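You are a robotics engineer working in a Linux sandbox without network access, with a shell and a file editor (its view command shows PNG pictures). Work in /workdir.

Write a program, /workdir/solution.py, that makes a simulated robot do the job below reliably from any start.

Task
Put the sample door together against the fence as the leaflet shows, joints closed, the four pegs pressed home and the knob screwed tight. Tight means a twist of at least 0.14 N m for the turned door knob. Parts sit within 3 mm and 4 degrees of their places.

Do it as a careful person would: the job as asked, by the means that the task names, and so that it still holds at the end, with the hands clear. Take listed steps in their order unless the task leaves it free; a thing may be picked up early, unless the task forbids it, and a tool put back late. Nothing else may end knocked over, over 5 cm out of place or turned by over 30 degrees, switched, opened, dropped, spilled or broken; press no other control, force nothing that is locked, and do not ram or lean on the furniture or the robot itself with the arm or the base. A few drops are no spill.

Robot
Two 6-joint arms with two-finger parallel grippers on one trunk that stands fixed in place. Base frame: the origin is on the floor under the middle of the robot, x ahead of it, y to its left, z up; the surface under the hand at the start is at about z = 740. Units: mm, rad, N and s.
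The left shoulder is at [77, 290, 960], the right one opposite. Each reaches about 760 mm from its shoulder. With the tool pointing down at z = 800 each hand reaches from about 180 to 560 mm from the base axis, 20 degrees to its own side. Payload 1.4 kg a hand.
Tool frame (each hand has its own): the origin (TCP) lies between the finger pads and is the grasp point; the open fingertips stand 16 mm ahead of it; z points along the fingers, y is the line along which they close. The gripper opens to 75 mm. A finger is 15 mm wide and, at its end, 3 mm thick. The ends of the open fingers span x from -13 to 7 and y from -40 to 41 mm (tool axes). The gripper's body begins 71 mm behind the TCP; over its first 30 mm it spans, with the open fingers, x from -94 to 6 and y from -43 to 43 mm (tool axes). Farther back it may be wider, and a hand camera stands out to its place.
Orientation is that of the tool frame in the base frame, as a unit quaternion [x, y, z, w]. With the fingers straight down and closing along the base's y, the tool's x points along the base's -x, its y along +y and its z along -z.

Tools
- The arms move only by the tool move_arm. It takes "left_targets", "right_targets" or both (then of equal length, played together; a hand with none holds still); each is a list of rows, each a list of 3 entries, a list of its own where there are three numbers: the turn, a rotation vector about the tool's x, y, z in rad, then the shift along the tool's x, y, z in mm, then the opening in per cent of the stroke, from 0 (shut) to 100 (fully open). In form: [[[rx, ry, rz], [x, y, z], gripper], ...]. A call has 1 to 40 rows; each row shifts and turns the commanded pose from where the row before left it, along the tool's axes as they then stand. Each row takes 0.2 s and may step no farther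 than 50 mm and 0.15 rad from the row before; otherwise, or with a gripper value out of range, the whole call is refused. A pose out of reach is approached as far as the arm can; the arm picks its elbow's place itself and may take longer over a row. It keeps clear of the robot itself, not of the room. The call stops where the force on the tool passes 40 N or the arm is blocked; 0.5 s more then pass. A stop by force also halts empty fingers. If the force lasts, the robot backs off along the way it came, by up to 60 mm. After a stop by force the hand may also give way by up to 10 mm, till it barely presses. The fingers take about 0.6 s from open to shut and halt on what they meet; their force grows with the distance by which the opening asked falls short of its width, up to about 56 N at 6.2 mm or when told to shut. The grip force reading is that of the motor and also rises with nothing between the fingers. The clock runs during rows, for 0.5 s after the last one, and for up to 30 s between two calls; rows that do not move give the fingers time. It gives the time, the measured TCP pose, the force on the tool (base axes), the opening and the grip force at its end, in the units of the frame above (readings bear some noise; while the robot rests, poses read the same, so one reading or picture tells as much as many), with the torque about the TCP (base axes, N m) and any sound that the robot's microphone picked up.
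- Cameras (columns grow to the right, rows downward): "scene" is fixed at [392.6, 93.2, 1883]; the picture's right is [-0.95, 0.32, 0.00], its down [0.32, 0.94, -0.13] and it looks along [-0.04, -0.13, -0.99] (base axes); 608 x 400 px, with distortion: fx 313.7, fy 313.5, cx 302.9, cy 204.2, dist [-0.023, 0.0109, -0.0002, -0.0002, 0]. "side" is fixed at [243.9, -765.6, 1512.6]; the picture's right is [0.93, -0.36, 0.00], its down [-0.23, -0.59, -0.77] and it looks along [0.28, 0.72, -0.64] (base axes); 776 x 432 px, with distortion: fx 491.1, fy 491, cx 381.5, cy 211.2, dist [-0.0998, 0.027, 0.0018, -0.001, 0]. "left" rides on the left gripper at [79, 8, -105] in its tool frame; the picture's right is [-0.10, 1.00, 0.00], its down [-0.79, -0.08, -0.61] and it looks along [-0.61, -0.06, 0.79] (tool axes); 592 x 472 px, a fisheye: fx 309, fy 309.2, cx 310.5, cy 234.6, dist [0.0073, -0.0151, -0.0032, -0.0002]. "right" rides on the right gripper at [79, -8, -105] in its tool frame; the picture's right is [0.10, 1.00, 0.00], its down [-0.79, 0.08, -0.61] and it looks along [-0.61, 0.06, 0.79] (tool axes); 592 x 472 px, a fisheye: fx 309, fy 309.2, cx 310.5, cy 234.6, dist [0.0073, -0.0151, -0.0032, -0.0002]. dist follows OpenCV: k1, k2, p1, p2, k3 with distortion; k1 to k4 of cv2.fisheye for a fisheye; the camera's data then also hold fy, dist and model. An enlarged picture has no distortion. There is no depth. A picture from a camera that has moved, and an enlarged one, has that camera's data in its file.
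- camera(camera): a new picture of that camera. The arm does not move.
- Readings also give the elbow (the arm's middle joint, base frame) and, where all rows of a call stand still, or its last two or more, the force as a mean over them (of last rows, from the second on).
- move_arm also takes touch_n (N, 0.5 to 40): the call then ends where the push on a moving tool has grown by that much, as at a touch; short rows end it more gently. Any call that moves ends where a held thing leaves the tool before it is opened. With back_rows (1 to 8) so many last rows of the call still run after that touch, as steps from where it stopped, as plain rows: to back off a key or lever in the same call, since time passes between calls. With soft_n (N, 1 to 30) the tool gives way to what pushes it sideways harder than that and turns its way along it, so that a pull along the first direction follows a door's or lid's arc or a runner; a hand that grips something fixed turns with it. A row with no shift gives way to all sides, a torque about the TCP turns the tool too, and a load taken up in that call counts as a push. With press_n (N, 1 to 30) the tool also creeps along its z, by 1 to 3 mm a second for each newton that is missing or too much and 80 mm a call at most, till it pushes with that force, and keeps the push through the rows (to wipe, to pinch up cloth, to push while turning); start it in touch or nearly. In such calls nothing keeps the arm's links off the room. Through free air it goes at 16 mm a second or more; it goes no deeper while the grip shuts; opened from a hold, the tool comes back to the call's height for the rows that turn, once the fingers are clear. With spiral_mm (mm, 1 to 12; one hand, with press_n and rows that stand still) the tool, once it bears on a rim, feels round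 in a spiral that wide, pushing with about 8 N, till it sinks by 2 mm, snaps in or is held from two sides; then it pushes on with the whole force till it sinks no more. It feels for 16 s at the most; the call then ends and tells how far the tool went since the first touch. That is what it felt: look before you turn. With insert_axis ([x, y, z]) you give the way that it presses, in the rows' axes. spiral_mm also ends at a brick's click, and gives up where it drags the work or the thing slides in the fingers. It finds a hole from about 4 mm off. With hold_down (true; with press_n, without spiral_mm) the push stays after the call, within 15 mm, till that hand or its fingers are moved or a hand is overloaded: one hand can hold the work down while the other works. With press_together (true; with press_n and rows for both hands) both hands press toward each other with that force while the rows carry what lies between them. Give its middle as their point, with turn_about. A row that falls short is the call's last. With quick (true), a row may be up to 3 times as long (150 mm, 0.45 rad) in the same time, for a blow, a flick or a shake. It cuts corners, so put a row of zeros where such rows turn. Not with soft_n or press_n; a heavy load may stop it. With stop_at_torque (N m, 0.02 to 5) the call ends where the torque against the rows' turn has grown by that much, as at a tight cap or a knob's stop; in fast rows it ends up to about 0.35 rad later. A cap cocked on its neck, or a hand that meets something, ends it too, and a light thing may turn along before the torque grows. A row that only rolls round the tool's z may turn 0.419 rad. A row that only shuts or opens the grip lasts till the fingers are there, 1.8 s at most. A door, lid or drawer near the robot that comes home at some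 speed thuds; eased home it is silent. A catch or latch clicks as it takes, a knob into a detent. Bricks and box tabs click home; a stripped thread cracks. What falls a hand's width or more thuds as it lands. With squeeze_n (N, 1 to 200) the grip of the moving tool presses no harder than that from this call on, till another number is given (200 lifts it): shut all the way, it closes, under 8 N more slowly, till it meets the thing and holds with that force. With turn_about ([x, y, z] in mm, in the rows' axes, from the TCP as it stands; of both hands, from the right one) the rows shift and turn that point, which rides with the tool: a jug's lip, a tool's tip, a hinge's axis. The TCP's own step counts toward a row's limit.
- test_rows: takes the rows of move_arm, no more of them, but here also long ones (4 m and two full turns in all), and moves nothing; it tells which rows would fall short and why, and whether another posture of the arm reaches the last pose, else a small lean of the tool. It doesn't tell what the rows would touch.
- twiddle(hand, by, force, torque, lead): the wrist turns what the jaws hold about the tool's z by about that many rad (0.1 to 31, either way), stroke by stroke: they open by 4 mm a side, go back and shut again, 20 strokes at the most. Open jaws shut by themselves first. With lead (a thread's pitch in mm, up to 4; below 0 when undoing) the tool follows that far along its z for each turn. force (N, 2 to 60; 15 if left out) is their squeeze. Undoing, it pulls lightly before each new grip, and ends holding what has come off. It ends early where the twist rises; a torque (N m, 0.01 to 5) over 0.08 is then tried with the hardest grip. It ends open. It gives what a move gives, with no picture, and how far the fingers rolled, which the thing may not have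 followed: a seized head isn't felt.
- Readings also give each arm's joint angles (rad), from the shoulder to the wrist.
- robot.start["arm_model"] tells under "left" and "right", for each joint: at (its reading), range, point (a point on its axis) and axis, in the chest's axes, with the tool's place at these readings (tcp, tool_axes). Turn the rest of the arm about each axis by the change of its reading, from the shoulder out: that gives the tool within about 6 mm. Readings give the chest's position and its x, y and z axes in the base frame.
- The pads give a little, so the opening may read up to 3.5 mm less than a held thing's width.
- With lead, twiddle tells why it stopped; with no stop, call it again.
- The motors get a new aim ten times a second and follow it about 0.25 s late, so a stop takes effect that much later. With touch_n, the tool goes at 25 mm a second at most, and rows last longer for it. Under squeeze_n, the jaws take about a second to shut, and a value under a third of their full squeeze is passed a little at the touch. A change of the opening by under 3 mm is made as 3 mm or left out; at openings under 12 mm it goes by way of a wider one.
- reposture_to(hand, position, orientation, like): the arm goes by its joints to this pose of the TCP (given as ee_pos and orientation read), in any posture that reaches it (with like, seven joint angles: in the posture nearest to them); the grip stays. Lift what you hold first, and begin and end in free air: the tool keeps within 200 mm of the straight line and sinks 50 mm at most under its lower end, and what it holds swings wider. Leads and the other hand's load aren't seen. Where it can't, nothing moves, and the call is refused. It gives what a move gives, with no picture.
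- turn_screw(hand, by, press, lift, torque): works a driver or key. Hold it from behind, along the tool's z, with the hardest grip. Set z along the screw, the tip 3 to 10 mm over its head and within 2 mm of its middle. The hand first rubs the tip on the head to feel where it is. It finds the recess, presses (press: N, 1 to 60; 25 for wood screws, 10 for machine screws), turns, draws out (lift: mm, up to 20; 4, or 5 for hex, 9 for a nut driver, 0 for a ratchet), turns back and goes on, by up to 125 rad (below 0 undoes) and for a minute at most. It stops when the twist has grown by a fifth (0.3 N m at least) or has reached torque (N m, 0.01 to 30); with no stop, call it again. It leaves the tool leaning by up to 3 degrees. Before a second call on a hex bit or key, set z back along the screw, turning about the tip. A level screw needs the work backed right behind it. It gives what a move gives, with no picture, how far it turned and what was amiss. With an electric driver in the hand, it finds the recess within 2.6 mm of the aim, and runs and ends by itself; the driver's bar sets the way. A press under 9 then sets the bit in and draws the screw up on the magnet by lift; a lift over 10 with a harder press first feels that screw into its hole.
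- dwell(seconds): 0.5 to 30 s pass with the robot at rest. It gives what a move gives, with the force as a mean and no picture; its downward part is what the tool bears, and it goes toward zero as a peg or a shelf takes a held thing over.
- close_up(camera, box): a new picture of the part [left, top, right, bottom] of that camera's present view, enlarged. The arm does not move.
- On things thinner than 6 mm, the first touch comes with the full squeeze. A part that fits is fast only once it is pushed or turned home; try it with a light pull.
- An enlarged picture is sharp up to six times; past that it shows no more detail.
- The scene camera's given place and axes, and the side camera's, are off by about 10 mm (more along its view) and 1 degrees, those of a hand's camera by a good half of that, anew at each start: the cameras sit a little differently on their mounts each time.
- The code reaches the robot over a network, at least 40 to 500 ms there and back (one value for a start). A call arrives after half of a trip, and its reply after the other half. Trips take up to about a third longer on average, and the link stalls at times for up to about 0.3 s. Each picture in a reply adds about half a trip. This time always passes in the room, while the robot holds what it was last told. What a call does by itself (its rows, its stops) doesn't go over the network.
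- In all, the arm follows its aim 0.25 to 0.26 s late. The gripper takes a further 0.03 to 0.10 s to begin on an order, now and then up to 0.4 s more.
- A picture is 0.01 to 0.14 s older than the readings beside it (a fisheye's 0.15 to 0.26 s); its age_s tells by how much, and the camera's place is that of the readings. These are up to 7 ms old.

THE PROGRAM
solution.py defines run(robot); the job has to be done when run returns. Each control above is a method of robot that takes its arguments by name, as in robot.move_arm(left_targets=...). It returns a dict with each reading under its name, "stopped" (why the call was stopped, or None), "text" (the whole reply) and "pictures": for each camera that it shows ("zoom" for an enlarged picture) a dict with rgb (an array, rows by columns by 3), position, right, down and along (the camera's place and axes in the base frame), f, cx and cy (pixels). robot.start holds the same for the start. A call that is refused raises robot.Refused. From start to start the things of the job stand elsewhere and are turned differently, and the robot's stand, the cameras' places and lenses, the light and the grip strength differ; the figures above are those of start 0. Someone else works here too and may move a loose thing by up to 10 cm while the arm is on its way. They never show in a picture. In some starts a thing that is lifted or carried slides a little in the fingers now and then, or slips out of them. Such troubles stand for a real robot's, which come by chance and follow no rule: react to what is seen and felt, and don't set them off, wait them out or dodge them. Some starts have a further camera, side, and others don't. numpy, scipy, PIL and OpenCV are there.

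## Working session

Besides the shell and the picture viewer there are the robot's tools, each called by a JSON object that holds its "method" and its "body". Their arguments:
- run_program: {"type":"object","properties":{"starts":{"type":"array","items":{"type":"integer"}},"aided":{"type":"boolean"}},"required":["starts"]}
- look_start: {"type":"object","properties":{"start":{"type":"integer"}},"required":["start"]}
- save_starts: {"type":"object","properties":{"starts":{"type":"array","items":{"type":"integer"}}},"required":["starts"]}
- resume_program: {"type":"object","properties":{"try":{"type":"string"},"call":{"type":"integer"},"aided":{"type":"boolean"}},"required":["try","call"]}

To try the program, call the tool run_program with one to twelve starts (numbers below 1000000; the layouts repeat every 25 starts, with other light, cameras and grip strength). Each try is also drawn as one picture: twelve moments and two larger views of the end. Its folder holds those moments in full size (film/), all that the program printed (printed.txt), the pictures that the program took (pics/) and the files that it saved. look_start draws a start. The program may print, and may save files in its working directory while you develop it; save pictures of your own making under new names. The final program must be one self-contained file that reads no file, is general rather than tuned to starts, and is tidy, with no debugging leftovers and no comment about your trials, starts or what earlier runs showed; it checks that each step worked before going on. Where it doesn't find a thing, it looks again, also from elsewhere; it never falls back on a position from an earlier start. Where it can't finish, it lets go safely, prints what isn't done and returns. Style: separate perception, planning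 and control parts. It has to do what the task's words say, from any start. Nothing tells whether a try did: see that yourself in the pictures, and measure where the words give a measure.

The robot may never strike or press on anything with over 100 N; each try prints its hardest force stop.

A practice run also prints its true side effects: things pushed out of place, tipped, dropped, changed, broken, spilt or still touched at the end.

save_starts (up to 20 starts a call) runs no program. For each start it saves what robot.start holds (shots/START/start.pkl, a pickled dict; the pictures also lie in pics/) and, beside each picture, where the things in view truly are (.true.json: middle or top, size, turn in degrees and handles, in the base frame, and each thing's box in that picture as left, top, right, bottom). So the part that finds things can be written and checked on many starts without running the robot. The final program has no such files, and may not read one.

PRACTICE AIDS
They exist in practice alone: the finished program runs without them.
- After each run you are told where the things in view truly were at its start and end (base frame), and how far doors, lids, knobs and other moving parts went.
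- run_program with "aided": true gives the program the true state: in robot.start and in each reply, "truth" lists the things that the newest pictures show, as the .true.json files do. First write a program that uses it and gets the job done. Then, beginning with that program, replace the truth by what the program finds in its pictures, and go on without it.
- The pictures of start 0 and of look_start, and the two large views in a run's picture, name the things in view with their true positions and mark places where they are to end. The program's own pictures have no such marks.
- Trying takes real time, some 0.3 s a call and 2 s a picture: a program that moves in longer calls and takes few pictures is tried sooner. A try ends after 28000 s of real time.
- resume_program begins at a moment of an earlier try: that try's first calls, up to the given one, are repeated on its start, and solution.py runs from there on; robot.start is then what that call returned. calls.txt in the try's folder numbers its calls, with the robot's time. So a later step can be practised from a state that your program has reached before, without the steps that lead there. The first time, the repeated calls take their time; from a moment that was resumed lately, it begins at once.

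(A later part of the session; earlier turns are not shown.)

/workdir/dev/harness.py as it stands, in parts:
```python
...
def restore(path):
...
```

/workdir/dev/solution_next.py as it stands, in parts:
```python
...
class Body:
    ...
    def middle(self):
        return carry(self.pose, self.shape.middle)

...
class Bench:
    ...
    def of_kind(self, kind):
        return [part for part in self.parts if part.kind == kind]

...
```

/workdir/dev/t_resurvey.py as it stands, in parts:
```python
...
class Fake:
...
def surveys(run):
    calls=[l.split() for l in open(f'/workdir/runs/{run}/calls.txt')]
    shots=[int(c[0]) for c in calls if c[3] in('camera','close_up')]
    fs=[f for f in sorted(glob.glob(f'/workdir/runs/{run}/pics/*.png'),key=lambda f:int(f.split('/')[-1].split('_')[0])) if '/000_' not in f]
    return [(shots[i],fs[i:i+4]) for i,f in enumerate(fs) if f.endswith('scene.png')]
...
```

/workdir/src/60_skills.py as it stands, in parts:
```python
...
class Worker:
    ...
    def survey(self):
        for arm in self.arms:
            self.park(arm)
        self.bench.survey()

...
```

```bash
cd /workdir; cat src/60_skills.py
```

```text
# ----------------------------------------------------------------------------
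# Control: handling the parts
# ----------------------------------------------------------------------------

PARKED = np.array([-1.05, 0.0, 1.8, 1.3, math.pi / 2, 0.0])
LOOKOUTS = ((-40, 90, 130, 0, 0.3), (-90, 130, 100, -1.2, 0.2), (-20, 250, 90, 0, 0.3), (-20, 380, 150, 0, 0.4),
            (-140, 380, 130, 0, 0), (-140, 200, 130, 0, 0), (-140, 20, 130, 0, 0))
COARSE = spread(1.5, 1.2, 1.3, 1.5)
UNKNOWN_HEIGHT = spread(0.3, 0.01, 2, 0.03)
UP = np.array([0.0, 0.0, 1.0])
HOVER = 3.5
SLIDING_FORCE = 6.0
ON_LINE = 0.8
TIGHT = 0.2
PITCH = 0.7
PEG_SEAT = 3.0
HARDEST_PUSH = 51
SLIPPING_SQUEEZE = 30


class Worker:
    """Picks, places and pushes parts with one hand at a time, while the other keeps out of the way."""

    def __init__(self, robot):
        self.robot = robot
        self.bench = Bench(robot)
        self.arms = [Arm(robot, side) for side in ("left", "right")]
        self.planner = Planner(self.arms, self.bench)
        for arm in self.arms:
            arm.calibration = Calibration(arm.chain, self.bench.kit_pose)

    def lift_needed(self, arm, tool):
        """How far a tool pose has to rise till the hand, and what it holds, clear everything on the kit."""
        points = [carry(tool, finger_shape(0).corners), carry(tool, HAND.corners)]
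        if arm.held:
            points.append(carry(tool @ arm.hold, arm.held.shape.corners))
        tops = [carry(part.pose, part.shape.corners)[:, 2].max() + 14 for part in self.bench.parts]
        return max([TRAVEL_HEIGHT] + tops) - np.vstack(points)[:, 2].min()

    def lift_off(self, arm):
        """Lift a held part a little. A peg that sits tight in its holder is pulled; anything else that sticks is left."""
        start = arm.tool
        in_holder = arm.held.kind == "peg" and abs(arm.load[1, 3] - HOLDER_Y) < 10
        for pull in (0, 5, 10, 15) if in_holder else (0,):
            arm.line(raised(start, 20), 7, pull * UP, arm.hold[:3, 3])
            if arm.tool[2, 3] > start[2, 3] + 9:
                return
        kind = arm.held.kind
        arm.line(start, force=NO_FORCE)
        self.let_go(arm)
        raise Trouble(f"the {kind} is stuck")

    def rise(self, arm):
        if arm.held and self.lift_needed(arm, arm.tool) > 30:
            self.lift_off(arm)
        height = self.lift_needed(arm, arm.tool)
        if height > 5:
            high = raised(arm.tool, height)
            if arm.calibration.margins(np.array([arm.tool, high])).min() > 0.01:
                arm.line(high, pace=10)
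            else:
                arm.dip(-height, TIP)

    def park(self, arm):
        if not arm.parked:
            self.rise(arm)
            arm.swing(arm.calibration.tool(PARKED, arm.play), pace=40)
            arm.parked = True

    def survey(self):
        for arm in self.arms:
            self.park(arm)
        self.bench.survey()

    def look_out(self, arm, x, y, z, yaw, tilt):
        """Look at the arm's own side of the kit from high up, or from as near to there as is easy. Gives the view."""
        tools = np.array([pointing(x - 15 * step, arm.sign * (y + 10 * step), z, arm.sign * yaw, tilt + 0.05 * abs(step))
                          for step in (0, 1, -1, 2, -2, 3, -3, 4, 5)])
        arm.swing(tools[np.argmax(np.minimum(arm.calibration.margins(tools), 0.2))])
        return self.bench.look(arm)[0]

    def employ(self, arm):
        """Get a hand ready to move over the kit. The first time, it gets its bearings."""
        for other in self.arms:
            if other is not arm:
                self.park(other)
        arm.parked = False
        if arm.mount is None:
            arm.calibration = Calibration(arm.chain, self.bench.kit_pose)
            for lookout in LOOKOUTS[:3]:
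                self.look_out(arm, *lookout)
        self.rise(arm)

    def scout(self, kind):
        """Look for a missing part with the hands' cameras."""
        for arm, lookout in itertools.product(self.arms, LOOKOUTS):
            if self.bench.missing(kind):
                self.employ(arm)
                with contextlib.suppress(Trouble):
                    self.bench.find_missing([self.look_out(arm, *lookout)])

    def travel(self, arm, tool):
        """Go over a tool pose. A load that juts out toward the leaflet is drawn back first."""
        self.employ(arm)
        jutting = carry(arm.load, arm.held.shape.corners)[:, 0].max() - KIT_HALF[0] if arm.held else 0
        if jutting > 10:
            arm.line(shifted(arm.tool, x=-jutting), pace=20)
        arm.swing(raised(tool, max(self.lift_needed(arm, tool), 15)))

    def reach_for(self, arm, part, tool):
        """Go over a tool pose, given in a part's frame, and look. Tells if the part lies as was thought."""
        planned = grip_frame(arm, part.kind, part.pose)
        self.travel(arm, planned @ tool)
        self.bench.inspect(arm, part)
        return np.all(np.abs(gap(planned, grip_frame(arm, part.kind, part.pose))) < spread(5, 5))

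    def pick(self, arm, part, grip):
        """Shut the fingers on a part under the hand, and see how they hold it."""
        arm.set_opening(grip.opening)
        arm.line(raised(grip_frame(arm, part.kind, part.pose) @ grip.tool, 22))
        if self.bench.look(arm, part)[1].shares[part] < 0.25:
            raise Trouble(f"the {part.kind} has gone from under the hand")
        frame = grip_frame(arm, part.kind, part.pose)
        if grip.opening - grip.width < 12:
            arm.settle(raised(frame @ grip.tool, 20), spread(1, 1, 2, 1.5), TIP)
        arm.line(frame @ grip.tool, pace=5)
        arm.settle(frame @ grip.tool, COARSE if part.kind in FLAT_PARTS else spread(0.9, 3, 1, 1.2))
        if part.kind in ROUND_PARTS:
            part.pose = frame
        if part.kind == "peg" and part.has_fallen:
            arm.dip(carry(arm.tool, finger_shape(0).corners)[:, 2].min() - part.bottom, TIP)
        arm.shut()
        if not grip.width - 7 < arm.opening < grip.width + 3:
            raise Trouble(f"the fingers missed the {part.kind}")
        self.bench.parts.remove(part)
        arm.held, arm.hold = part, clamped(part.kind, inverse(arm.tool) @ part.pose)
        part.doubt = spread(1.2, 1, 0.2, 0.6) if is_level(part) else spread(3, 6)
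        self.bench.look(arm)
        part.doubt = np.maximum(part.doubt, spread(1.5, 1.5))

    def take(self, part, goal, aside=False):
        """Pick a part up in a grip that serves at its goal, and give the arm; or only put it aside.

        On the way it may be pushed to where it can be had, or set down for a new grip.
        """
        for _ in range(8):
            plan = self.planner.fetch(part, goal, aside)
            if plan is None:
                self.push_free(part, goal)
                continue
            arm, grip, final = plan
            if arm.mount is None:
                self.employ(arm)
            elif self.reach_for(arm, part, grip.tool):
                self.pick(arm, part, grip)
                if final:
                    return arm
                self.set_down(arm, goal, aside)
                if aside:
                    return None
            elif aside:
                return None
        raise Trouble(f"the {part.kind} doesn't stay where it is seen")

    def push_free(self, part, goal):
        plan = self.planner.drag(part, goal) if part.kind in FLAT_PARTS else None
        if plan is None:
            self.bench.rule_out(part)
            raise Trouble(f"no hand can take the {part.kind}")
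        self.shove(part, lambda: plan[1], plan[0])

    def set_down(self, arm, goal, aside=False):
        """Put the held part on a free piece of the mat."""
        self.rise(arm)
        self.bench.look(arm)
        plan = self.planner.parking(arm, goal, aside)
        if not plan:
            raise Trouble(f"there is no free place for the {arm.held.kind}")
        arm.hold = inverse(plan[1].tool)
        self.put(arm, lambda: plan[2], spread(3, 3, 1.5, 1.5))

    def holding_at(self, arm, place):
        """The tool's pose that has the held part at a place."""
        return grip_frame(arm, arm.held.kind, place) @ inverse(arm.hold)

    def carry_to(self, arm, aim):
        """Carry the held part to over its aim, and look from there."""
        self.travel(arm, self.holding_at(arm, aim()))
        self.bench.look(arm)
        if arm.held.kind in FLAT_PARTS:
            above = self.holding_at(arm, raised(aim(), THICKNESS + 6))
            arm.line(above)
            arm.settle(above, 2 * COARSE)
        arm.line(self.holding_at(arm, raised(aim(), HOVER + 2)), pace=6)

    def line_up(self, arm, aim, tolerance, point=(0, 0, 0)):
        """Hold a point of the part just so over its aim that a dip will end there."""
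        for _ in range(3):
            self.bench.look(arm)
            lever = carry(arm.hold, point)
            target = shifted(self.holding_at(arm, aim()), *(HOVER * arm.plunge(lever)))
            if arm.is_at(target, 1.3 * tolerance, lever, dipping=True):
                return
            arm.settle(target, tolerance, lever, dipping=True)

    def put(self, arm, aim, tolerance, point=(0, 0, 0)):
        """Set the held part down on the mat. The aim is a function, as every look may correct it."""
        self.carry_to(arm, aim)
        self.line_up(arm, aim, tolerance, point)
        for _ in range(3 if arm.held.kind in FLAT_PARTS else 6):
            height = gap(aim(), arm.load)[2]
            if height > 0.6 or arm.held.kind in ROUND_PARTS:
                arm.dip(max(height + 0.6, 1.5 * (arm.held.kind in ROUND_PARTS)), arm.hold[:3, 3])
            if height - gap(aim(), arm.load)[2] < 0.4 and height < 3:
                break
        load = arm.load
        if lean_of(load) > 0.6:
            self.let_go(arm, shifted(load, z=-Body(arm.held.kind, load).bottom), level_doubt(4, 5))
        else:
            self.let_go(arm, flat(*load[:2, 3], yaw_of(load)), level_doubt(1.5, 1))

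    def let_go(self, arm, place=None, doubt=UNKNOWN_HEIGHT):
        """Open the fingers on a part that rests at a place, or else level where the hand has it, and see where it is."""
        part, load = arm.held, arm.load
        arm.held = None
        self.bench.parts.append(part)
        part.pose = place if place is not None else load if lean_of(load) > 0.6 else facing(load, yaw_of(load))
        part.doubt = doubt
        arm.set_opening(arm.opening + 2 + 2 * FINGER_ROOM)
        self.rise(arm)
        self.bench.look(arm, part)

    def withdraw(self, arm, x):
        """Draw the held part back out of the frame, turning it straight about the end that is least far in."""
        load = arm.load
        yaw = round(yaw_of(load) / math.pi) * math.pi
        behind = load[0, 3] - abs(math.sin(yaw_of(load))) * arm.held.shape.high[1]
        for place in (behind, min(x, behind)):
            arm.line(self.holding_at(arm, flat(place, load[1, 3], yaw, load[2, 3] + 0.5)), 3, NO_FORCE)
        self.bench.unsettle()

    def get_behind(self, part, aim, face, along, run_up=6):
        """Set the fingers off a face of a flat part. Gives the arm, and its tool's pose in the part's frame at the touch."""
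        back = flat(*np.multiply(face, run_up))
        for _ in range(3):
            way = self.planner.can_push(part, face, along, aim())
            if way is None:
                raise Trouble(f"no hand can push the {part.kind}")
            arm, grip = way
            if self.reach_for(arm, part, back @ grip.tool):
                arm.set_opening(grip.opening)
                start = part.pose @ back
                arm.line(start @ grip.tool, pace=6)
                arm.settle(start @ grip.tool, spread(1.2, 1, 1.3, 1.5), TIP)
                error = arm.error(start @ grip.tool, TIP)[:3] @ start[:3, :2]
                return arm, shifted(grip.tool, *-error * np.abs(face[::-1]))
        raise Trouble(f"the {part.kind} doesn't stay where it is seen")

    def push_along(self, arm, part, tool, place, face, limit, tolerance, force=0.0):
        """Push a part toward a place, with the tool at a pose in its frame, and note how far it should have got."""
        start, direction = part.pose, -place[:3, :2] @ face
        arm.drive(start @ tool, place @ tool, direction, limit, tolerance, force)
        whole = gap(start, place)[:3] @ direction
        done = max(whole - arm.error(place @ tool, TIP)[:3] @ direction, 0)
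        part.pose, part.doubt = blend(start, place, min(done / max(whole, 0.5), 1.2)), level_doubt(2.5, 2)
        self.bench.unsettle()

    def back_off(self, arm, part, face):
        arm.line(shifted(arm.tool, *part.pose[:3, :3] @ (6 * face[0], 6 * face[1], 4)), force=NO_FORCE)
        self.rise(arm)
        self.bench.look(arm, part)

    def guide(self, arm, part, aim, tool, face, mouth, slack):
        """Push a stile up to the tips of both tenons and over them, looking after each step. Tells if it went on well."""
        for x in (mouth - 4, mouth + 3, mouth + 7):
            if part.pose[0, 3] < mouth and abs(aim()[1, 3] - part.pose[1, 3]) > slack:
                return False
            if part.pose[0, 3] < x - 1.5:
                self.push_along(arm, part, tool, flat(x, part.pose[1, 3]), face, 3, 0.8)
                self.bench.look(arm, part)
                if part.pose[0, 3] < x - 2.5 and x > mouth or abs(yaw_of(part.pose)) > 0.025:
                    return False
        return True

    def shove(self, part, aim, face, force=0.0, along=0, mouth=None, slack=0.0):
        """Slide a flat part over the mat to its aim, with the fingers against a face, and press it there with a force."""
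        arm, tool = self.get_behind(part, aim, face, along)
        if mouth is None or self.guide(arm, part, aim, tool, face, mouth, slack):
            self.push_along(arm, part, tool, aim(), face, max(force, SLIDING_FORCE), 3.5, force)
        self.back_off(arm, part, face)

    def inch(self, part, aim, face, along=0):
        """Push a flat part by a few millimetres, bit by bit, till it is seen to be at its aim."""
        arm, tool = self.get_behind(part, aim, face, along)
        direction = -part.pose[:3, :2] @ face
        for _ in range(5):
            self.bench.look(arm, part)
            left = gap(part.pose, aim())[:3] @ direction
            if left < 0.6:
                break
            touching = arm.error(part.pose @ tool, TIP)[:3] @ direction < 0.5
            contact = inverse(part.pose) @ arm.tool if touching else tool
            self.push_along(arm, part, contact, shifted(part.pose, *direction * (0.9 * left)), face, SLIDING_FORCE, 0.6)
        self.back_off(arm, part, face)

    def gather(self, frame):
        """Push the boards after the frame as it moves on, but not so far that they take the stile off the rails."""
        start, end = flat(-45, 0), flat(-13, 0)
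        if self.planner.can_push(frame, REAR, 0, frame.pose @ start):
            arm, tool = self.get_behind(frame, lambda: frame.pose @ start, REAR, 0, run_up=45)
            arm.line(frame.pose @ end @ tool, 5, NO_FORCE)
            self.back_off(arm, frame, REAR)

    def steer(self, rail, grips, place):
        """Set one end of a rail sideways to where a pose has it, by shutting the fingers round that end."""
        way = self.planner.way(rail, grips, [place])
        if way is None:
            raise Trouble("no hand can reach the end of the rail")
        arm, grip = way
        self.travel(arm, place @ grip.tool)
        arm.set_opening(grip.opening)
        arm.line(place @ grip.tool, pace=6)
        self.bench.look(arm)
        arm.settle(place @ grip.tool, np.r_[2, 0.5, spread(0, 1.5, 1.5, 2)[2:]], TIP)
        arm.set_opening(grip.width - 0.5)
        arm.set_opening(grip.opening)
        self.bench.unsettle()
        self.rise(arm)
        self.bench.look(arm, rail)

    def seek(self, arm, aim):
        """Lower the held peg till it goes into its hole, or the knob till it drops over the stud."""
        for _ in range(3):
            self.carry_to(arm, aim)
            seeker = Seeker()
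            for _ in range(4):
                self.line_up(arm, lambda: shifted(aim(), *seeker.best()), spread(0.4, 5, 1.2, 1.3))
                for _ in range(2):
                    if gap(aim(), arm.load)[2] > -2.5:
                        arm.dip(gap(aim(), arm.load)[2] + 4, arm.hold[:3, 3])
                if arm.held.kind == "peg" and self.sink(arm, aim()) > 5.5:
                    return
                eye = self.bench.look(arm)[0].pose[:3, 3]
                foot, rim = arm.held.pose[:3, 3], aim()[:3, 3]
                if arm.held.kind == "knob" and foot[2] < rim[2] - 2.2:
                    return
                touching = eye + (foot - eye) * (eye[2] - rim[2]) / (eye[2] - foot[2])
                arm.hold = inverse(arm.tool) @ shifted(arm.load, *(touching - foot))
                seeker.missed((touching - rim)[:2])
                arm.dip(-HOVER, arm.hold[:3, 3])
        raise Trouble(f"the {arm.held.kind} doesn't find its seat")

    def sink(self, arm, hole):
        """Let the held peg down its hole with a light push. Gives how deep it has gone."""
        force = 0.0
        while force < 9 and arm.load[2, 3] > PEG_SEAT + 0.5:
            height = arm.load[2, 3]
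            target = self.holding_at(arm, pose((*hole[:2, 3], max(height - 4, PEG_SEAT - 2))))
            arm.line(target, 2, -force * UP, arm.hold[:3, 3])
            if arm.load[2, 3] > height - 1.5:
                force += 4
        arm.relax()
        return hole[2, 3] - arm.load[2, 3]

    def press(self, arm, snaps):
        """Press the held peg harder and harder till more snaps than these have been heard, or the robot stops the push.

        A push that leans away from the shoulder bends the soft wrist less. What is still too much for it is given as
        a short thrust.
        """
        joints, point = arm.joints, carry(arm.hold, (0, 0, (THICKNESS - PEG_SEAT) / 2))
        outward, steady = rotation((0, 0, arm.calibration.bearing(arm.load))), NO_FORCE
        with contextlib.suppress(Trouble):
            for force in itertools.takewhile(lambda _: arm.snaps == snaps, range(9, HARDEST_PUSH + 1, 3)):
                pushes = [outward @ (share, 0, -1) * force for share in (0.05, 0.1, 0.15, 0.2)]
                bearable = [push for push in pushes if arm.can_push(joints, push, point)]
                if bearable:
                    steady = bearable[0]
                    arm.push(joints, steady, point)
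                else:
                    arm.thrust(joints, steady, pushes[-1], point)
        arm.push(joints, NO_FORCE, point)
        self.bench.unsettle()

    def start_thread(self, arm, stud):
        """Set the held knob on the stud and turn it with a push, so that its thread takes."""
        tool = flat(0, 0, -heading(inverse(arm.hold))) @ inverse(arm.hold)
        first, last = self.planner.sweep(arm, stud(), tool)
        arm.hold = inverse(flat(0, 0, first - arm.calibration.bearing(stud())) @ tool)
        self.seek(arm, stud)
        arm.line(arm.tool, force=-4 * UP, point=arm.hold[:3, 3])
        arm.orbit(arm.tool, arm.load[:3, 3], last - first, force=-8 * UP)
        arm.relax()
        self.bench.unsettle()
        self.bench.look(arm)
        if arm.load[2, 3] > STUD_TOP - 4:
            raise Trouble("the knob hasn't gone down over the stud")
        self.let_go(arm)

    def close_on(self, arm, knob, stud, tool, squeeze):
        """Look at the knob between the open fingers, and shut them on it."""
        knob.pose, knob.doubt = pose((*stud()[:2, 3], knob.pose[2, 3])), spread(0.7, 0.01, 1.5, 0.03)
        self.bench.unsettle()
        self.bench.look(arm, knob)
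        arm.settle(facing(knob.pose, heading(arm.tool)) @ tool, spread(1, 10, 1.3, 1.5))
        arm.shut(squeeze)
        if not 24 < arm.opening < 34:
            raise Trouble("the fingers missed the knob")

    def stroke(self, arm, centre, angle, push=None):
        """Turn the hand about a knob's axis, a quarter of a stroke at a time, and yield the twist after each."""
        start, rise = shifted(arm.tool, *-centre[:2]), PITCH * angle / math.tau / 4
        for quarter in range(4):
            arm.orbit(flat(*centre[:2], quarter * angle / 4, quarter * rise) @ start, centre, angle / 4, rise, push)
            yield arm.twist

    def screw(self, arm, knob, stile, stud, grip):
        """Screw the knob down, stroke by stroke, in a grip that slips once it is tight.

        A first stroke with open fingers shows how much of the twist comes from the arm's own friction.
        A hard stroke may swing the whole door a little, so the stile is found anew after it.
        """
        first, last = self.planner.sweep(arm, knob.pose, grip.tool)
        self.travel(arm, facing(knob.pose, first) @ grip.tool)
        arm.set_opening(grip.opening)
        self.bench.look(arm)
        arm.line(facing(knob.pose, first) @ grip.tool, pace=5)
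        arm.settle(facing(knob.pose, first) @ grip.tool, 2 * COARSE)
        frictions, squeeze, twists = list(self.stroke(arm, knob.pose[:3, 3], last - first)), SLIPPING_SQUEEZE, [0, 0]
        for _ in range(math.ceil(12 * math.tau / (first - last))):
            arm.orbit(facing(knob.pose, last) @ grip.tool, knob.pose[:3, 3], first - last)
            self.close_on(arm, knob, stud, grip.tool, squeeze)
            push, held = 6 if knob.pose[2, 3] > STUD_TOP - 7.5 else 2, inverse(arm.tool) @ knob.pose
            for twist, friction in zip(self.stroke(arm, knob.pose[:3, 3], last - first, -push * UP), frictions):
                twists.append(twist - friction)
                if min(twists[-2:]) > TIGHT:
                    break
            arm.relax()
            carried = gap(knob.pose, arm.tool @ held)[:2]
            arm.set_opening(grip.opening)
            if max(twists[-4:]) > TIGHT / 2:
                stile.pose, stile.doubt = shifted(stile.pose, *0.8 * carried), level_doubt(3, 2.5)
                self.bench.move_tied()
                self.bench.look(arm, stile)
                knob.pose = pose((*stud()[:2, 3], knob.pose[2, 3]))
            if min(twists[-2:]) > TIGHT:
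                break
            squeeze += 6 * (min(twists[-3:]) > TIGHT / 2 and knob.pose[2, 3] < THICKNESS + 1)
        self.bench.unsettle()
        self.rise(arm)
        self.bench.look(arm, knob)
        if min(twists[-2:]) <= TIGHT or knob.pose[2, 3] > THICKNESS + 2:
            raise Trouble("the knob hasn't come tight on its seat")

    def recover(self):
        """After trouble, get both hands empty and clear of the parts."""
        self.bench.stale = True
        for arm in (arm for arm in self.arms if not arm.parked):
            if arm.held and arm.is_shut:
                arm.held.pose, arm.held.doubt = arm.load, UNKNOWN_HEIGHT
                self.bench.parts += [arm.held] * bool(arm.held.bottom < ground(self.bench.bodies, arm.held.middle))
                arm.held = None
            if arm.held:
                self.unload(arm)
            else:
                arm.relax()
                arm.set_opening(arm.opening + 10)
            self.rise(arm)

    def take_bearings(self, arm):
        """Look through a hand's camera. If that doesn't show what it should, stand aside and look for the frame."""
        try:
            self.bench.look(arm)
        except Trouble:
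            aside = flat(-40, 300 * arm.sign)
            turn = arm.calibration.bearing(aside) - arm.calibration.bearing(arm.tool)
            arm.swing(facing(aside, turn) @ shifted(arm.tool, *-arm.tool[:2, 3]))
            self.bench.find_frame(self.bench.overview())

    def unload(self, arm):
        """Let go of a part safely: where it is if it stands on something, else on a free piece of the mat."""
        arm.relax()
        part = arm.held
        part.pose = arm.load
        clear = part.bottom - float(ground(self.bench.bodies, part.middle))
        if clear > 2:
            try:
                self.rise(arm)
                self.take_bearings(arm)
                return self.set_down(arm, Goal([], usual_grips(part.kind)), aside=True)
            except Trouble:
                if not arm.held or arm.is_shut:
                    raise
            part.pose = arm.load
            arm.line(raised(arm.tool, float(ground(self.bench.bodies, part.middle)) - part.bottom), force=NO_FORCE)
        return self.let_go(arm)
```

```bash
cd /workdir; sed -n 432,470p runs/052_start704/log.txt | cut -c1-260 | grep -v "^.*swing" ; cat > /tmp/t704.py <<'E'
import sys; sys.path.insert(0,'/workdir/dev')
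from t_resurvey import *
run='052_start704'
S=surveys(run); print([s[0] for s in S]); print(sorted(int(re.findall(r'cp_(\d+)',f)[0]) for f in glob.glob(f'/workdir/runs/{run}/cp_*.pkl')))
ims=[cv2.imread(s[1][2]) for s in S if s[0] in (293,)]
print([s[1] for s in S if s[0]==293])
cv2.imwrite('/tmp/a.png',np.hstack(ims))
E
python3 /tmp/t704.py
```

```text
[448] line (-95.5 85.5 24.8 -81.2 16.4) err (-1.4 -0.5 -2.9 -0.2 -0.1 -0.2) F(-0.3 0.1 4.4)
[455] settle 7x left (-1.7 -0.6 -2.0 0.4 -0.7 -0.4)
[457] look #122 l (-94.6 85.9 25.2 -80.9 15.4) sh 0.86/443 d(-0.1 -0.3 0.1 0.0 -0.0 -0.0) n1 | board (-91.5 85.8 6.4 9.1 17.9) 0.82/169 T(0.9 0.2 -0.7 9.0 20.0)
[457] pick board opening 40.7 force 50.2
[458] line (-94.6 85.9 45.2 -80.9 15.4) err (0.4 -1.2 3.3 -0.3 -0.3 -0.1) F(-0.5 0.6 -2.6) load (-92.0 87.1 23.1 9.1 17.7)
[459] line (-95.1 87.1 75.3 -80.9 15.2) err (0.1 -0.2 3.6 -0.2 -0.3 -0.0) F(0.0 -1.7 -2.9) load (-92.2 87.4 52.9 9.1 17.4)
[460] look #123 l (-95.2 87.0 71.7 -81.0 14.9) sh 0.90/531 d(0.0 -0.4 0.1 -0.0 -0.0 -0.1) n1 | board (-92.0 87.1 52.9 9.0 18.0) 0.86/169 T(0.4 0.1 -1.2 9.0 19.0)
[462] look #124 l (-115.6 61.0 70.1 -89.4 2.9) sh 0.86/207 d(0.7 -0.3 0.3 -0.1 -0.1 0.0) n1 | board (-118.2 60.2 51.1 0.7 1.7) 0.54/356 T(-0.0 -0.3 -2.1 1.0 2.0)
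[463] line (-116.9 60.6 43.0 -90.0 4.4) err (-1.7 2.9 1.5 0.8 0.4 -0.1) F(-2.5 2.0 -0.2) load (-118.1 56.8 22.5 0.1 0.9)
[464] line (-116.9 60.6 24.5 -90.0 4.4) err (-0.5 1.5 1.1 0.4 -0.0 0.2) F(1.3 -1.3 0.4) load (-119.5 58.4 4.4 -0.2 0.4)
[465] look #125 l (-117.4 59.0 23.1 -90.3 4.6) sh 0.68/199 d(-1.0 -0.0 -0.3 0.1 0.2 -0.0) n1 | board (-120.6 58.4 4.2 -0.2 0.5) 0.56/356 T(1.1 -0.4 -1.2 0.0 0.0)
[466] dip 4.8 -> (-121.5 59.0 2.3 -0.2 0.6)
[467] dip 2.9 -> (-121.5 59.1 2.3 -0.2 0.6)
[469] line (-121.9 61.1 67.1 -90.1 5.8) err (-0.8 0.8 -0.2 0.1 0.0 0.0) F(0.5 -0.7 -1.1)
[470] look #126 l (-121.1 58.1 67.1 -90.5 5.7) sh 0.70/798 d(-0.1 -2.2 -0.2 -0.2 -0.1 -0.3) n1 | board (-120.9 58.4 0.0 -0.3 0.0) 0.60/452 T(0.4 0.6 -0.0 0.0 0.0)
[470] fetch board left grip (2.5 1.5 19.9 -90.0 10.0) open 57 final True
[472] look #127 l (-120.9 59.3 67.8 -90.6 9.6) sh 0.72/999 d(-0.3 1.2 -0.5 0.3 0.1 -0.0) n1 | board (-121.1 58.7 0.0 -0.3 0.0) 0.69/436 T(0.6 0.3 -0.0 0.0 0.0)
[472] inspect board (-121.1 58.7 0.0 -0.3 0.0)
[474] line (-118.6 60.2 41.9 -90.3 10.0) err (0.2 0.0 -1.4 -0.0 0.1 -0.0) F(-0.3 0.1 1.4)
[475] look #128 l (-118.8 60.4 43.5 -90.3 10.0) sh 0.73/811 d(-0.1 0.1 0.2 -0.0 0.0 0.1) n1 | board (-121.1 58.8 0.0 -0.4 0.0) 0.69/442 T(0.6 0.3 -0.0 0.0 0.0)
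[476] line (-118.5 60.3 19.9 -90.4 10.0) err (-0.4 -0.4 -0.7 0.2 0.4 -0.1) F(-0.8 -1.0 1.4)
[478] look #129 l (-117.7 60.0 20.3 -90.3 10.3) sh 0.83/243 d(0.5 -0.3 0.1 -0.0 -0.1 -0.1) n1 | board (-120.1 58.4 0.3 -0.3 0.4) 0.67/427 T(0.7 0.6 -0.3 0.0 0.0)
[478] pick board opening 40.5 force 50.8
[479] line (-117.7 60.0 40.3 -90.3 10.3) err (-1.2 -1.3 2.8 -0.3 -0.4 -0.2) F(0.5 -0.2 -2.9) load (-119.0 59.8 17.5 -0.1 0.4)
[480] line (-116.5 61.4 71.6 -90.1 10.0) err (0.9 -1.6 2.0 -0.2 -0.3 -0.0) F(-0.7 -0.7 -2.3) load (-120.0 61.5 49.7 -0.1 0.7)
[482] look #130 l (-100.4 7.3 70.4 -89.5 10.4) sh 0.76/422 d(-0.9 0.0 -0.0 0.1 0.1 0.0) n1 | board (-103.0 6.1 50.6 0.5 0.6) 0.62/425 T(0.4 -0.1 -0.6 1.0 1.0)
[483] line (-100.6 2.3 43.8 -90.0 10.4) err (1.2 -0.5 2.4 0.0 -0.4 -0.1) F(0.4 -0.5 0.1) load (-104.4 1.7 21.6 0.1 0.4)
[484] line (-100.6 2.3 25.3 -90.0 10.4) err (0.5 -0.7 0.6 -0.1 -0.3 -0.1) F(0.5 0.6 1.2) load (-103.6 1.8 4.9 0.1 0.3)
[485] look #131 l (-100.7 3.7 24.3 -89.8 10.3) sh 0.83/162 d(0.4 0.7 -0.4 0.0 0.0 0.1) n1 | board (-103.4 3.0 4.7 0.2 0.6) 0.64/425 T(1.8 -2.0 -0.7 0.0 0.0)
[486] settle 1x left (-0.7 -0.8 -1.3 0.5 -0.1 -0.2)
[487] look #132 l (-98.7 2.0 24.2 -89.8 10.8) sh 0.81/170 d(-0.1 0.2 -0.2 0.0 0.0 0.0) n1 | board (-101.1 1.5 4.6 0.2 0.5) 0.64/425 T(0.6 -1.6 -0.6 0.0 0.0)
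[488] dip 5.2 -> (-102.3 2.7 0.4 0.2 0.6)
[490] line (-100.0 3.2 67.9 -89.8 10.4) err (0.4 -0.4 -0.8 0.1 0.2 0.0) F(-0.4 -0.4 -1.7)
[491] look #133 l (-100.3 3.4 68.9 -89.8 10.5) sh 0.69/984 d(0.1 -0.1 0.2 0.0 -0.1 -0.0) n1 | board (-102.1 1.2 0.0 0.3 0.0) 0.63/438 T(0.6 -0.2 -0.0 0.0 0.0)
[491] DOOR groov(112.9 0.2 0.0 -0.0 0.0)T(-0.9 -0.2 -0.0 0.0 0.0) rail(20.0 -111.0 -0.0 -0.3 0.0)T(1.0 -0.0 0.0 0.0 0.0) rail(20.4 112.2 -0.0 179.7 0.0)T(0.6 -0.2 0.0 -180.0 0.0) board(75.9 0.2 0.0 -0.0 0.0)T(-0.4 -0.2 -0.0 0.0 0.0) board(39.9 0.2 0.0 -0.0 0.0
[491] ===== pushing board 4 home t=1051 real=1476
[3, 210, 293, 297, 333, 337, 373, 377, 413, 417, 533, 709, 802, 1058]
[35, 51, 103, 115, 143, 162, 187, 204, 235, 250, 260, 491, 504, 514, 559, 587, 622, 680, 690, 749, 822, 831, 980, 1002, 1056]
[['/workdir/runs/052_start704/pics/334_scene.png', '/workdir/runs/052_start704/pics/335_zoom.png', '/workdir/runs/052_start704/pics/336_zoom.png', '/workdir/runs/052_start704/pics/337_zoom.png']]
```

View /tmp/a.png

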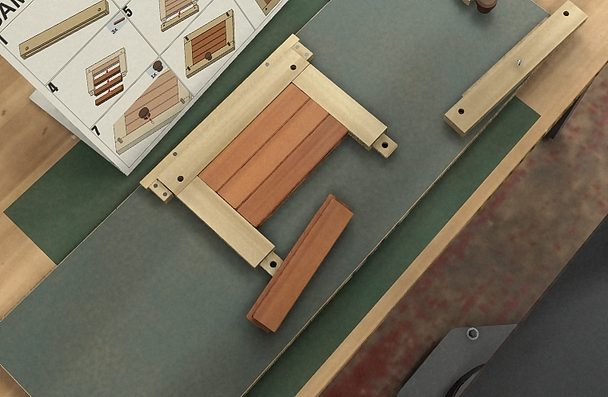

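```bash
cd /workdir; sed -n 428,447p runs/052_start704/log.txt | cut -c1-260
```

```text
[444] look #120 l (-96.1 87.3 65.2 -80.9 16.0) sh 0.81/849 d(0.6 0.2 0.4 0.0 -0.0 -0.1) n1 | board (-90.8 86.9 7.3 8.8 23.0) 0.70/226 T(0.9 -0.7 -1.6 9.0 20.0)
[444] inspect board (-90.8 86.9 7.3 8.8 23.0)
[446] line (-95.5 86.1 47.6 -81.2 16.4) err (-0.8 -0.1 -0.4 0.0 -0.0 -0.1) F(0.3 0.8 1.2)
[447] look #121 l (-94.7 86.7 48.0 -81.1 16.3) sh 0.81/773 d(0.0 0.5 0.0 0.1 0.0 -0.0) n1 | board (-90.7 86.2 6.5 8.8 22.5) 0.75/240 T(0.9 -0.0 -0.7 9.0 20.0)
[448] line (-95.5 85.5 24.8 -81.2 16.4) err (-1.4 -0.5 -2.9 -0.2 -0.1 -0.2) F(-0.3 0.1 4.4)
[455] settle 7x left (-1.7 -0.6 -2.0 0.4 -0.7 -0.4)
[457] look #122 l (-94.6 85.9 25.2 -80.9 15.4) sh 0.86/443 d(-0.1 -0.3 0.1 0.0 -0.0 -0.0) n1 | board (-91.5 85.8 6.4 9.1 17.9) 0.82/169 T(0.9 0.2 -0.7 9.0 20.0)
[457] pick board opening 40.7 force 50.2
[458] line (-94.6 85.9 45.2 -80.9 15.4) err (0.4 -1.2 3.3 -0.3 -0.3 -0.1) F(-0.5 0.6 -2.6) load (-92.0 87.1 23.1 9.1 17.7)
[459] line (-95.1 87.1 75.3 -80.9 15.2) err (0.1 -0.2 3.6 -0.2 -0.3 -0.0) F(0.0 -1.7 -2.9) load (-92.2 87.4 52.9 9.1 17.4)
[460] look #123 l (-95.2 87.0 71.7 -81.0 14.9) sh 0.90/531 d(0.0 -0.4 0.1 -0.0 -0.0 -0.1) n1 | board (-92.0 87.1 52.9 9.0 18.0) 0.86/169 T(0.4 0.1 -1.2 9.0 19.0)
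[461] swing l (-117.1 60.5 71.1 -90.0 3.0) err (-0.8 -0.7 1.2 0.7 0.1 -0.6)
[462] look #124 l (-115.6 61.0 70.1 -89.4 2.9) sh 0.86/207 d(0.7 -0.3 0.3 -0.1 -0.1 0.0) n1 | board (-118.2 60.2 51.1 0.7 1.7) 0.54/356 T(-0.0 -0.3 -2.1 1.0 2.0)
[463] line (-116.9 60.6 43.0 -90.0 4.4) err (-1.7 2.9 1.5 0.8 0.4 -0.1) F(-2.5 2.0 -0.2) load (-118.1 56.8 22.5 0.1 0.9)
[464] line (-116.9 60.6 24.5 -90.0 4.4) err (-0.5 1.5 1.1 0.4 -0.0 0.2) F(1.3 -1.3 0.4) load (-119.5 58.4 4.4 -0.2 0.4)
[465] look #125 l (-117.4 59.0 23.1 -90.3 4.6) sh 0.68/199 d(-1.0 -0.0 -0.3 0.1 0.2 -0.0) n1 | board (-120.6 58.4 4.2 -0.2 0.5) 0.56/356 T(1.1 -0.4 -1.2 0.0 0.0)
[466] dip 4.8 -> (-121.5 59.0 2.3 -0.2 0.6)
[467] dip 2.9 -> (-121.5 59.1 2.3 -0.2 0.6)
[469] line (-121.9 61.1 67.1 -90.1 5.8) err (-0.8 0.8 -0.2 0.1 0.0 0.0) F(0.5 -0.7 -1.1)
[470] look #126 l (-121.1 58.1 67.1 -90.5 5.7) sh 0.70/798 d(-0.1 -2.2 -0.2 -0.2 -0.1 -0.3) n1 | board (-120.9 58.4 0.0 -0.3 0.0) 0.60/452 T(0.4 0.6 -0.0 0.0 0.0)
```

```bash
cd /workdir; cat > /tmp/t704.py <<'E'
import sys; sys.path.insert(0,'/workdir/dev')
from t_resurvey import *
run='052_start704'
S=surveys(run)
ex=lib.examine
def spy(v,bs,body):
    p0=ps(body.pose); r=ex(v,bs,body)
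    if body.kind=='board' and body not in b.built_in and body.middle[0]<-50: print('   ',p0,'->',ps(body.pose),f'{r[0]:.2f} ev {r[1]:.0f}')
    return r
lib.examine=spy
for call,fs in S:
    if call in (293,333,413):
        j=restore(f'{run}/cp_260.pkl'); b=j.bench; b.robot=Fake(fs)
        b.parts=[p for p in b.parts if p.kind!='board' or p in b.built_in]
        b.survey(); print(call,[ps(p.pose) for p in b.of_kind('board')])
E
python3 /tmp/t704.py
```

```text
    (-95.0 85.0 0.0 10.0 0.0) -> (-95.8 85.4 -0.0 8.9 0.0) 0.36 ev 124
    (-95.0 85.0 0.0 -170.0 0.0) -> (-95.7 85.4 0.0 -171.1 0.0) 0.33 ev 122
    (-90.0 60.0 0.0 10.0 0.0) -> (-95.8 85.3 -0.0 8.9 0.0) 0.36 ev 130
    (-90.0 60.0 0.0 -170.0 0.0) -> (-95.7 85.4 0.0 -171.1 0.0) 0.34 ev 126
    (-100.0 110.0 0.0 10.0 0.0) -> (-95.8 85.3 0.0 8.9 0.0) 0.36 ev 122
    (-100.0 110.0 0.0 -170.0 0.0) -> (-95.7 85.4 0.0 -171.1 0.0) 0.33 ev 122
293 ['(76.4 0.9 0.0 -0.1 0.0)', '(40.4 1.0 0.0 -0.1 0.0)', '(4.4 1.1 0.0 -0.1 0.0)']
    (-95.0 85.0 0.0 10.0 0.0) -> (-95.7 85.3 -0.0 9.0 0.0) 0.39 ev 154
    (-95.0 85.0 0.0 -170.0 0.0) -> (-95.6 85.4 0.0 -171.0 0.0) 0.35 ev 140
    (-90.0 60.0 0.0 10.0 0.0) -> (-95.7 85.3 -0.0 9.0 0.0) 0.39 ev 154
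    (-90.0 60.0 0.0 -170.0 0.0) -> (-95.6 85.4 0.0 -171.0 0.0) 0.36 ev 142
    (-100.0 110.0 0.0 10.0 0.0) -> (-95.7 85.3 0.0 9.0 0.0) 0.39 ev 154
    (-100.0 110.0 0.0 -170.0 0.0) -> (-95.6 85.4 0.0 -171.0 0.0) 0.35 ev 139
333 ['(76.4 0.9 0.0 -0.1 0.0)', '(40.4 1.0 0.0 -0.1 0.0)', '(4.4 1.1 0.0 -0.1 0.0)']
    (-95.0 85.0 0.0 10.0 0.0) -> (-95.7 85.3 0.0 9.0 0.0) 0.37 ev 130
    (-95.0 85.0 0.0 -170.0 0.0) -> (-95.6 85.4 0.0 -171.0 0.0) 0.36 ev 146
    (-90.0 60.0 0.0 10.0 0.0) -> (-95.7 85.3 -0.0 9.0 0.0) 0.37 ev 130
    (-90.0 60.0 0.0 -170.0 0.0) -> (-95.6 85.4 0.0 -171.0 0.0) 0.36 ev 145
    (-100.0 110.0 0.0 10.0 0.0) -> (-95.7 85.3 0.0 9.0 0.0) 0.37 ev 138
    (-100.0 110.0 0.0 -170.0 0.0) -> (-95.6 85.4 0.0 -171.0 0.0) 0.36 ev 145
413 ['(76.4 0.9 0.0 -0.1 0.0)', '(40.4 1.0 0.0 -0.1 0.0)', '(4.4 1.1 0.0 -0.1 0.0)']
```

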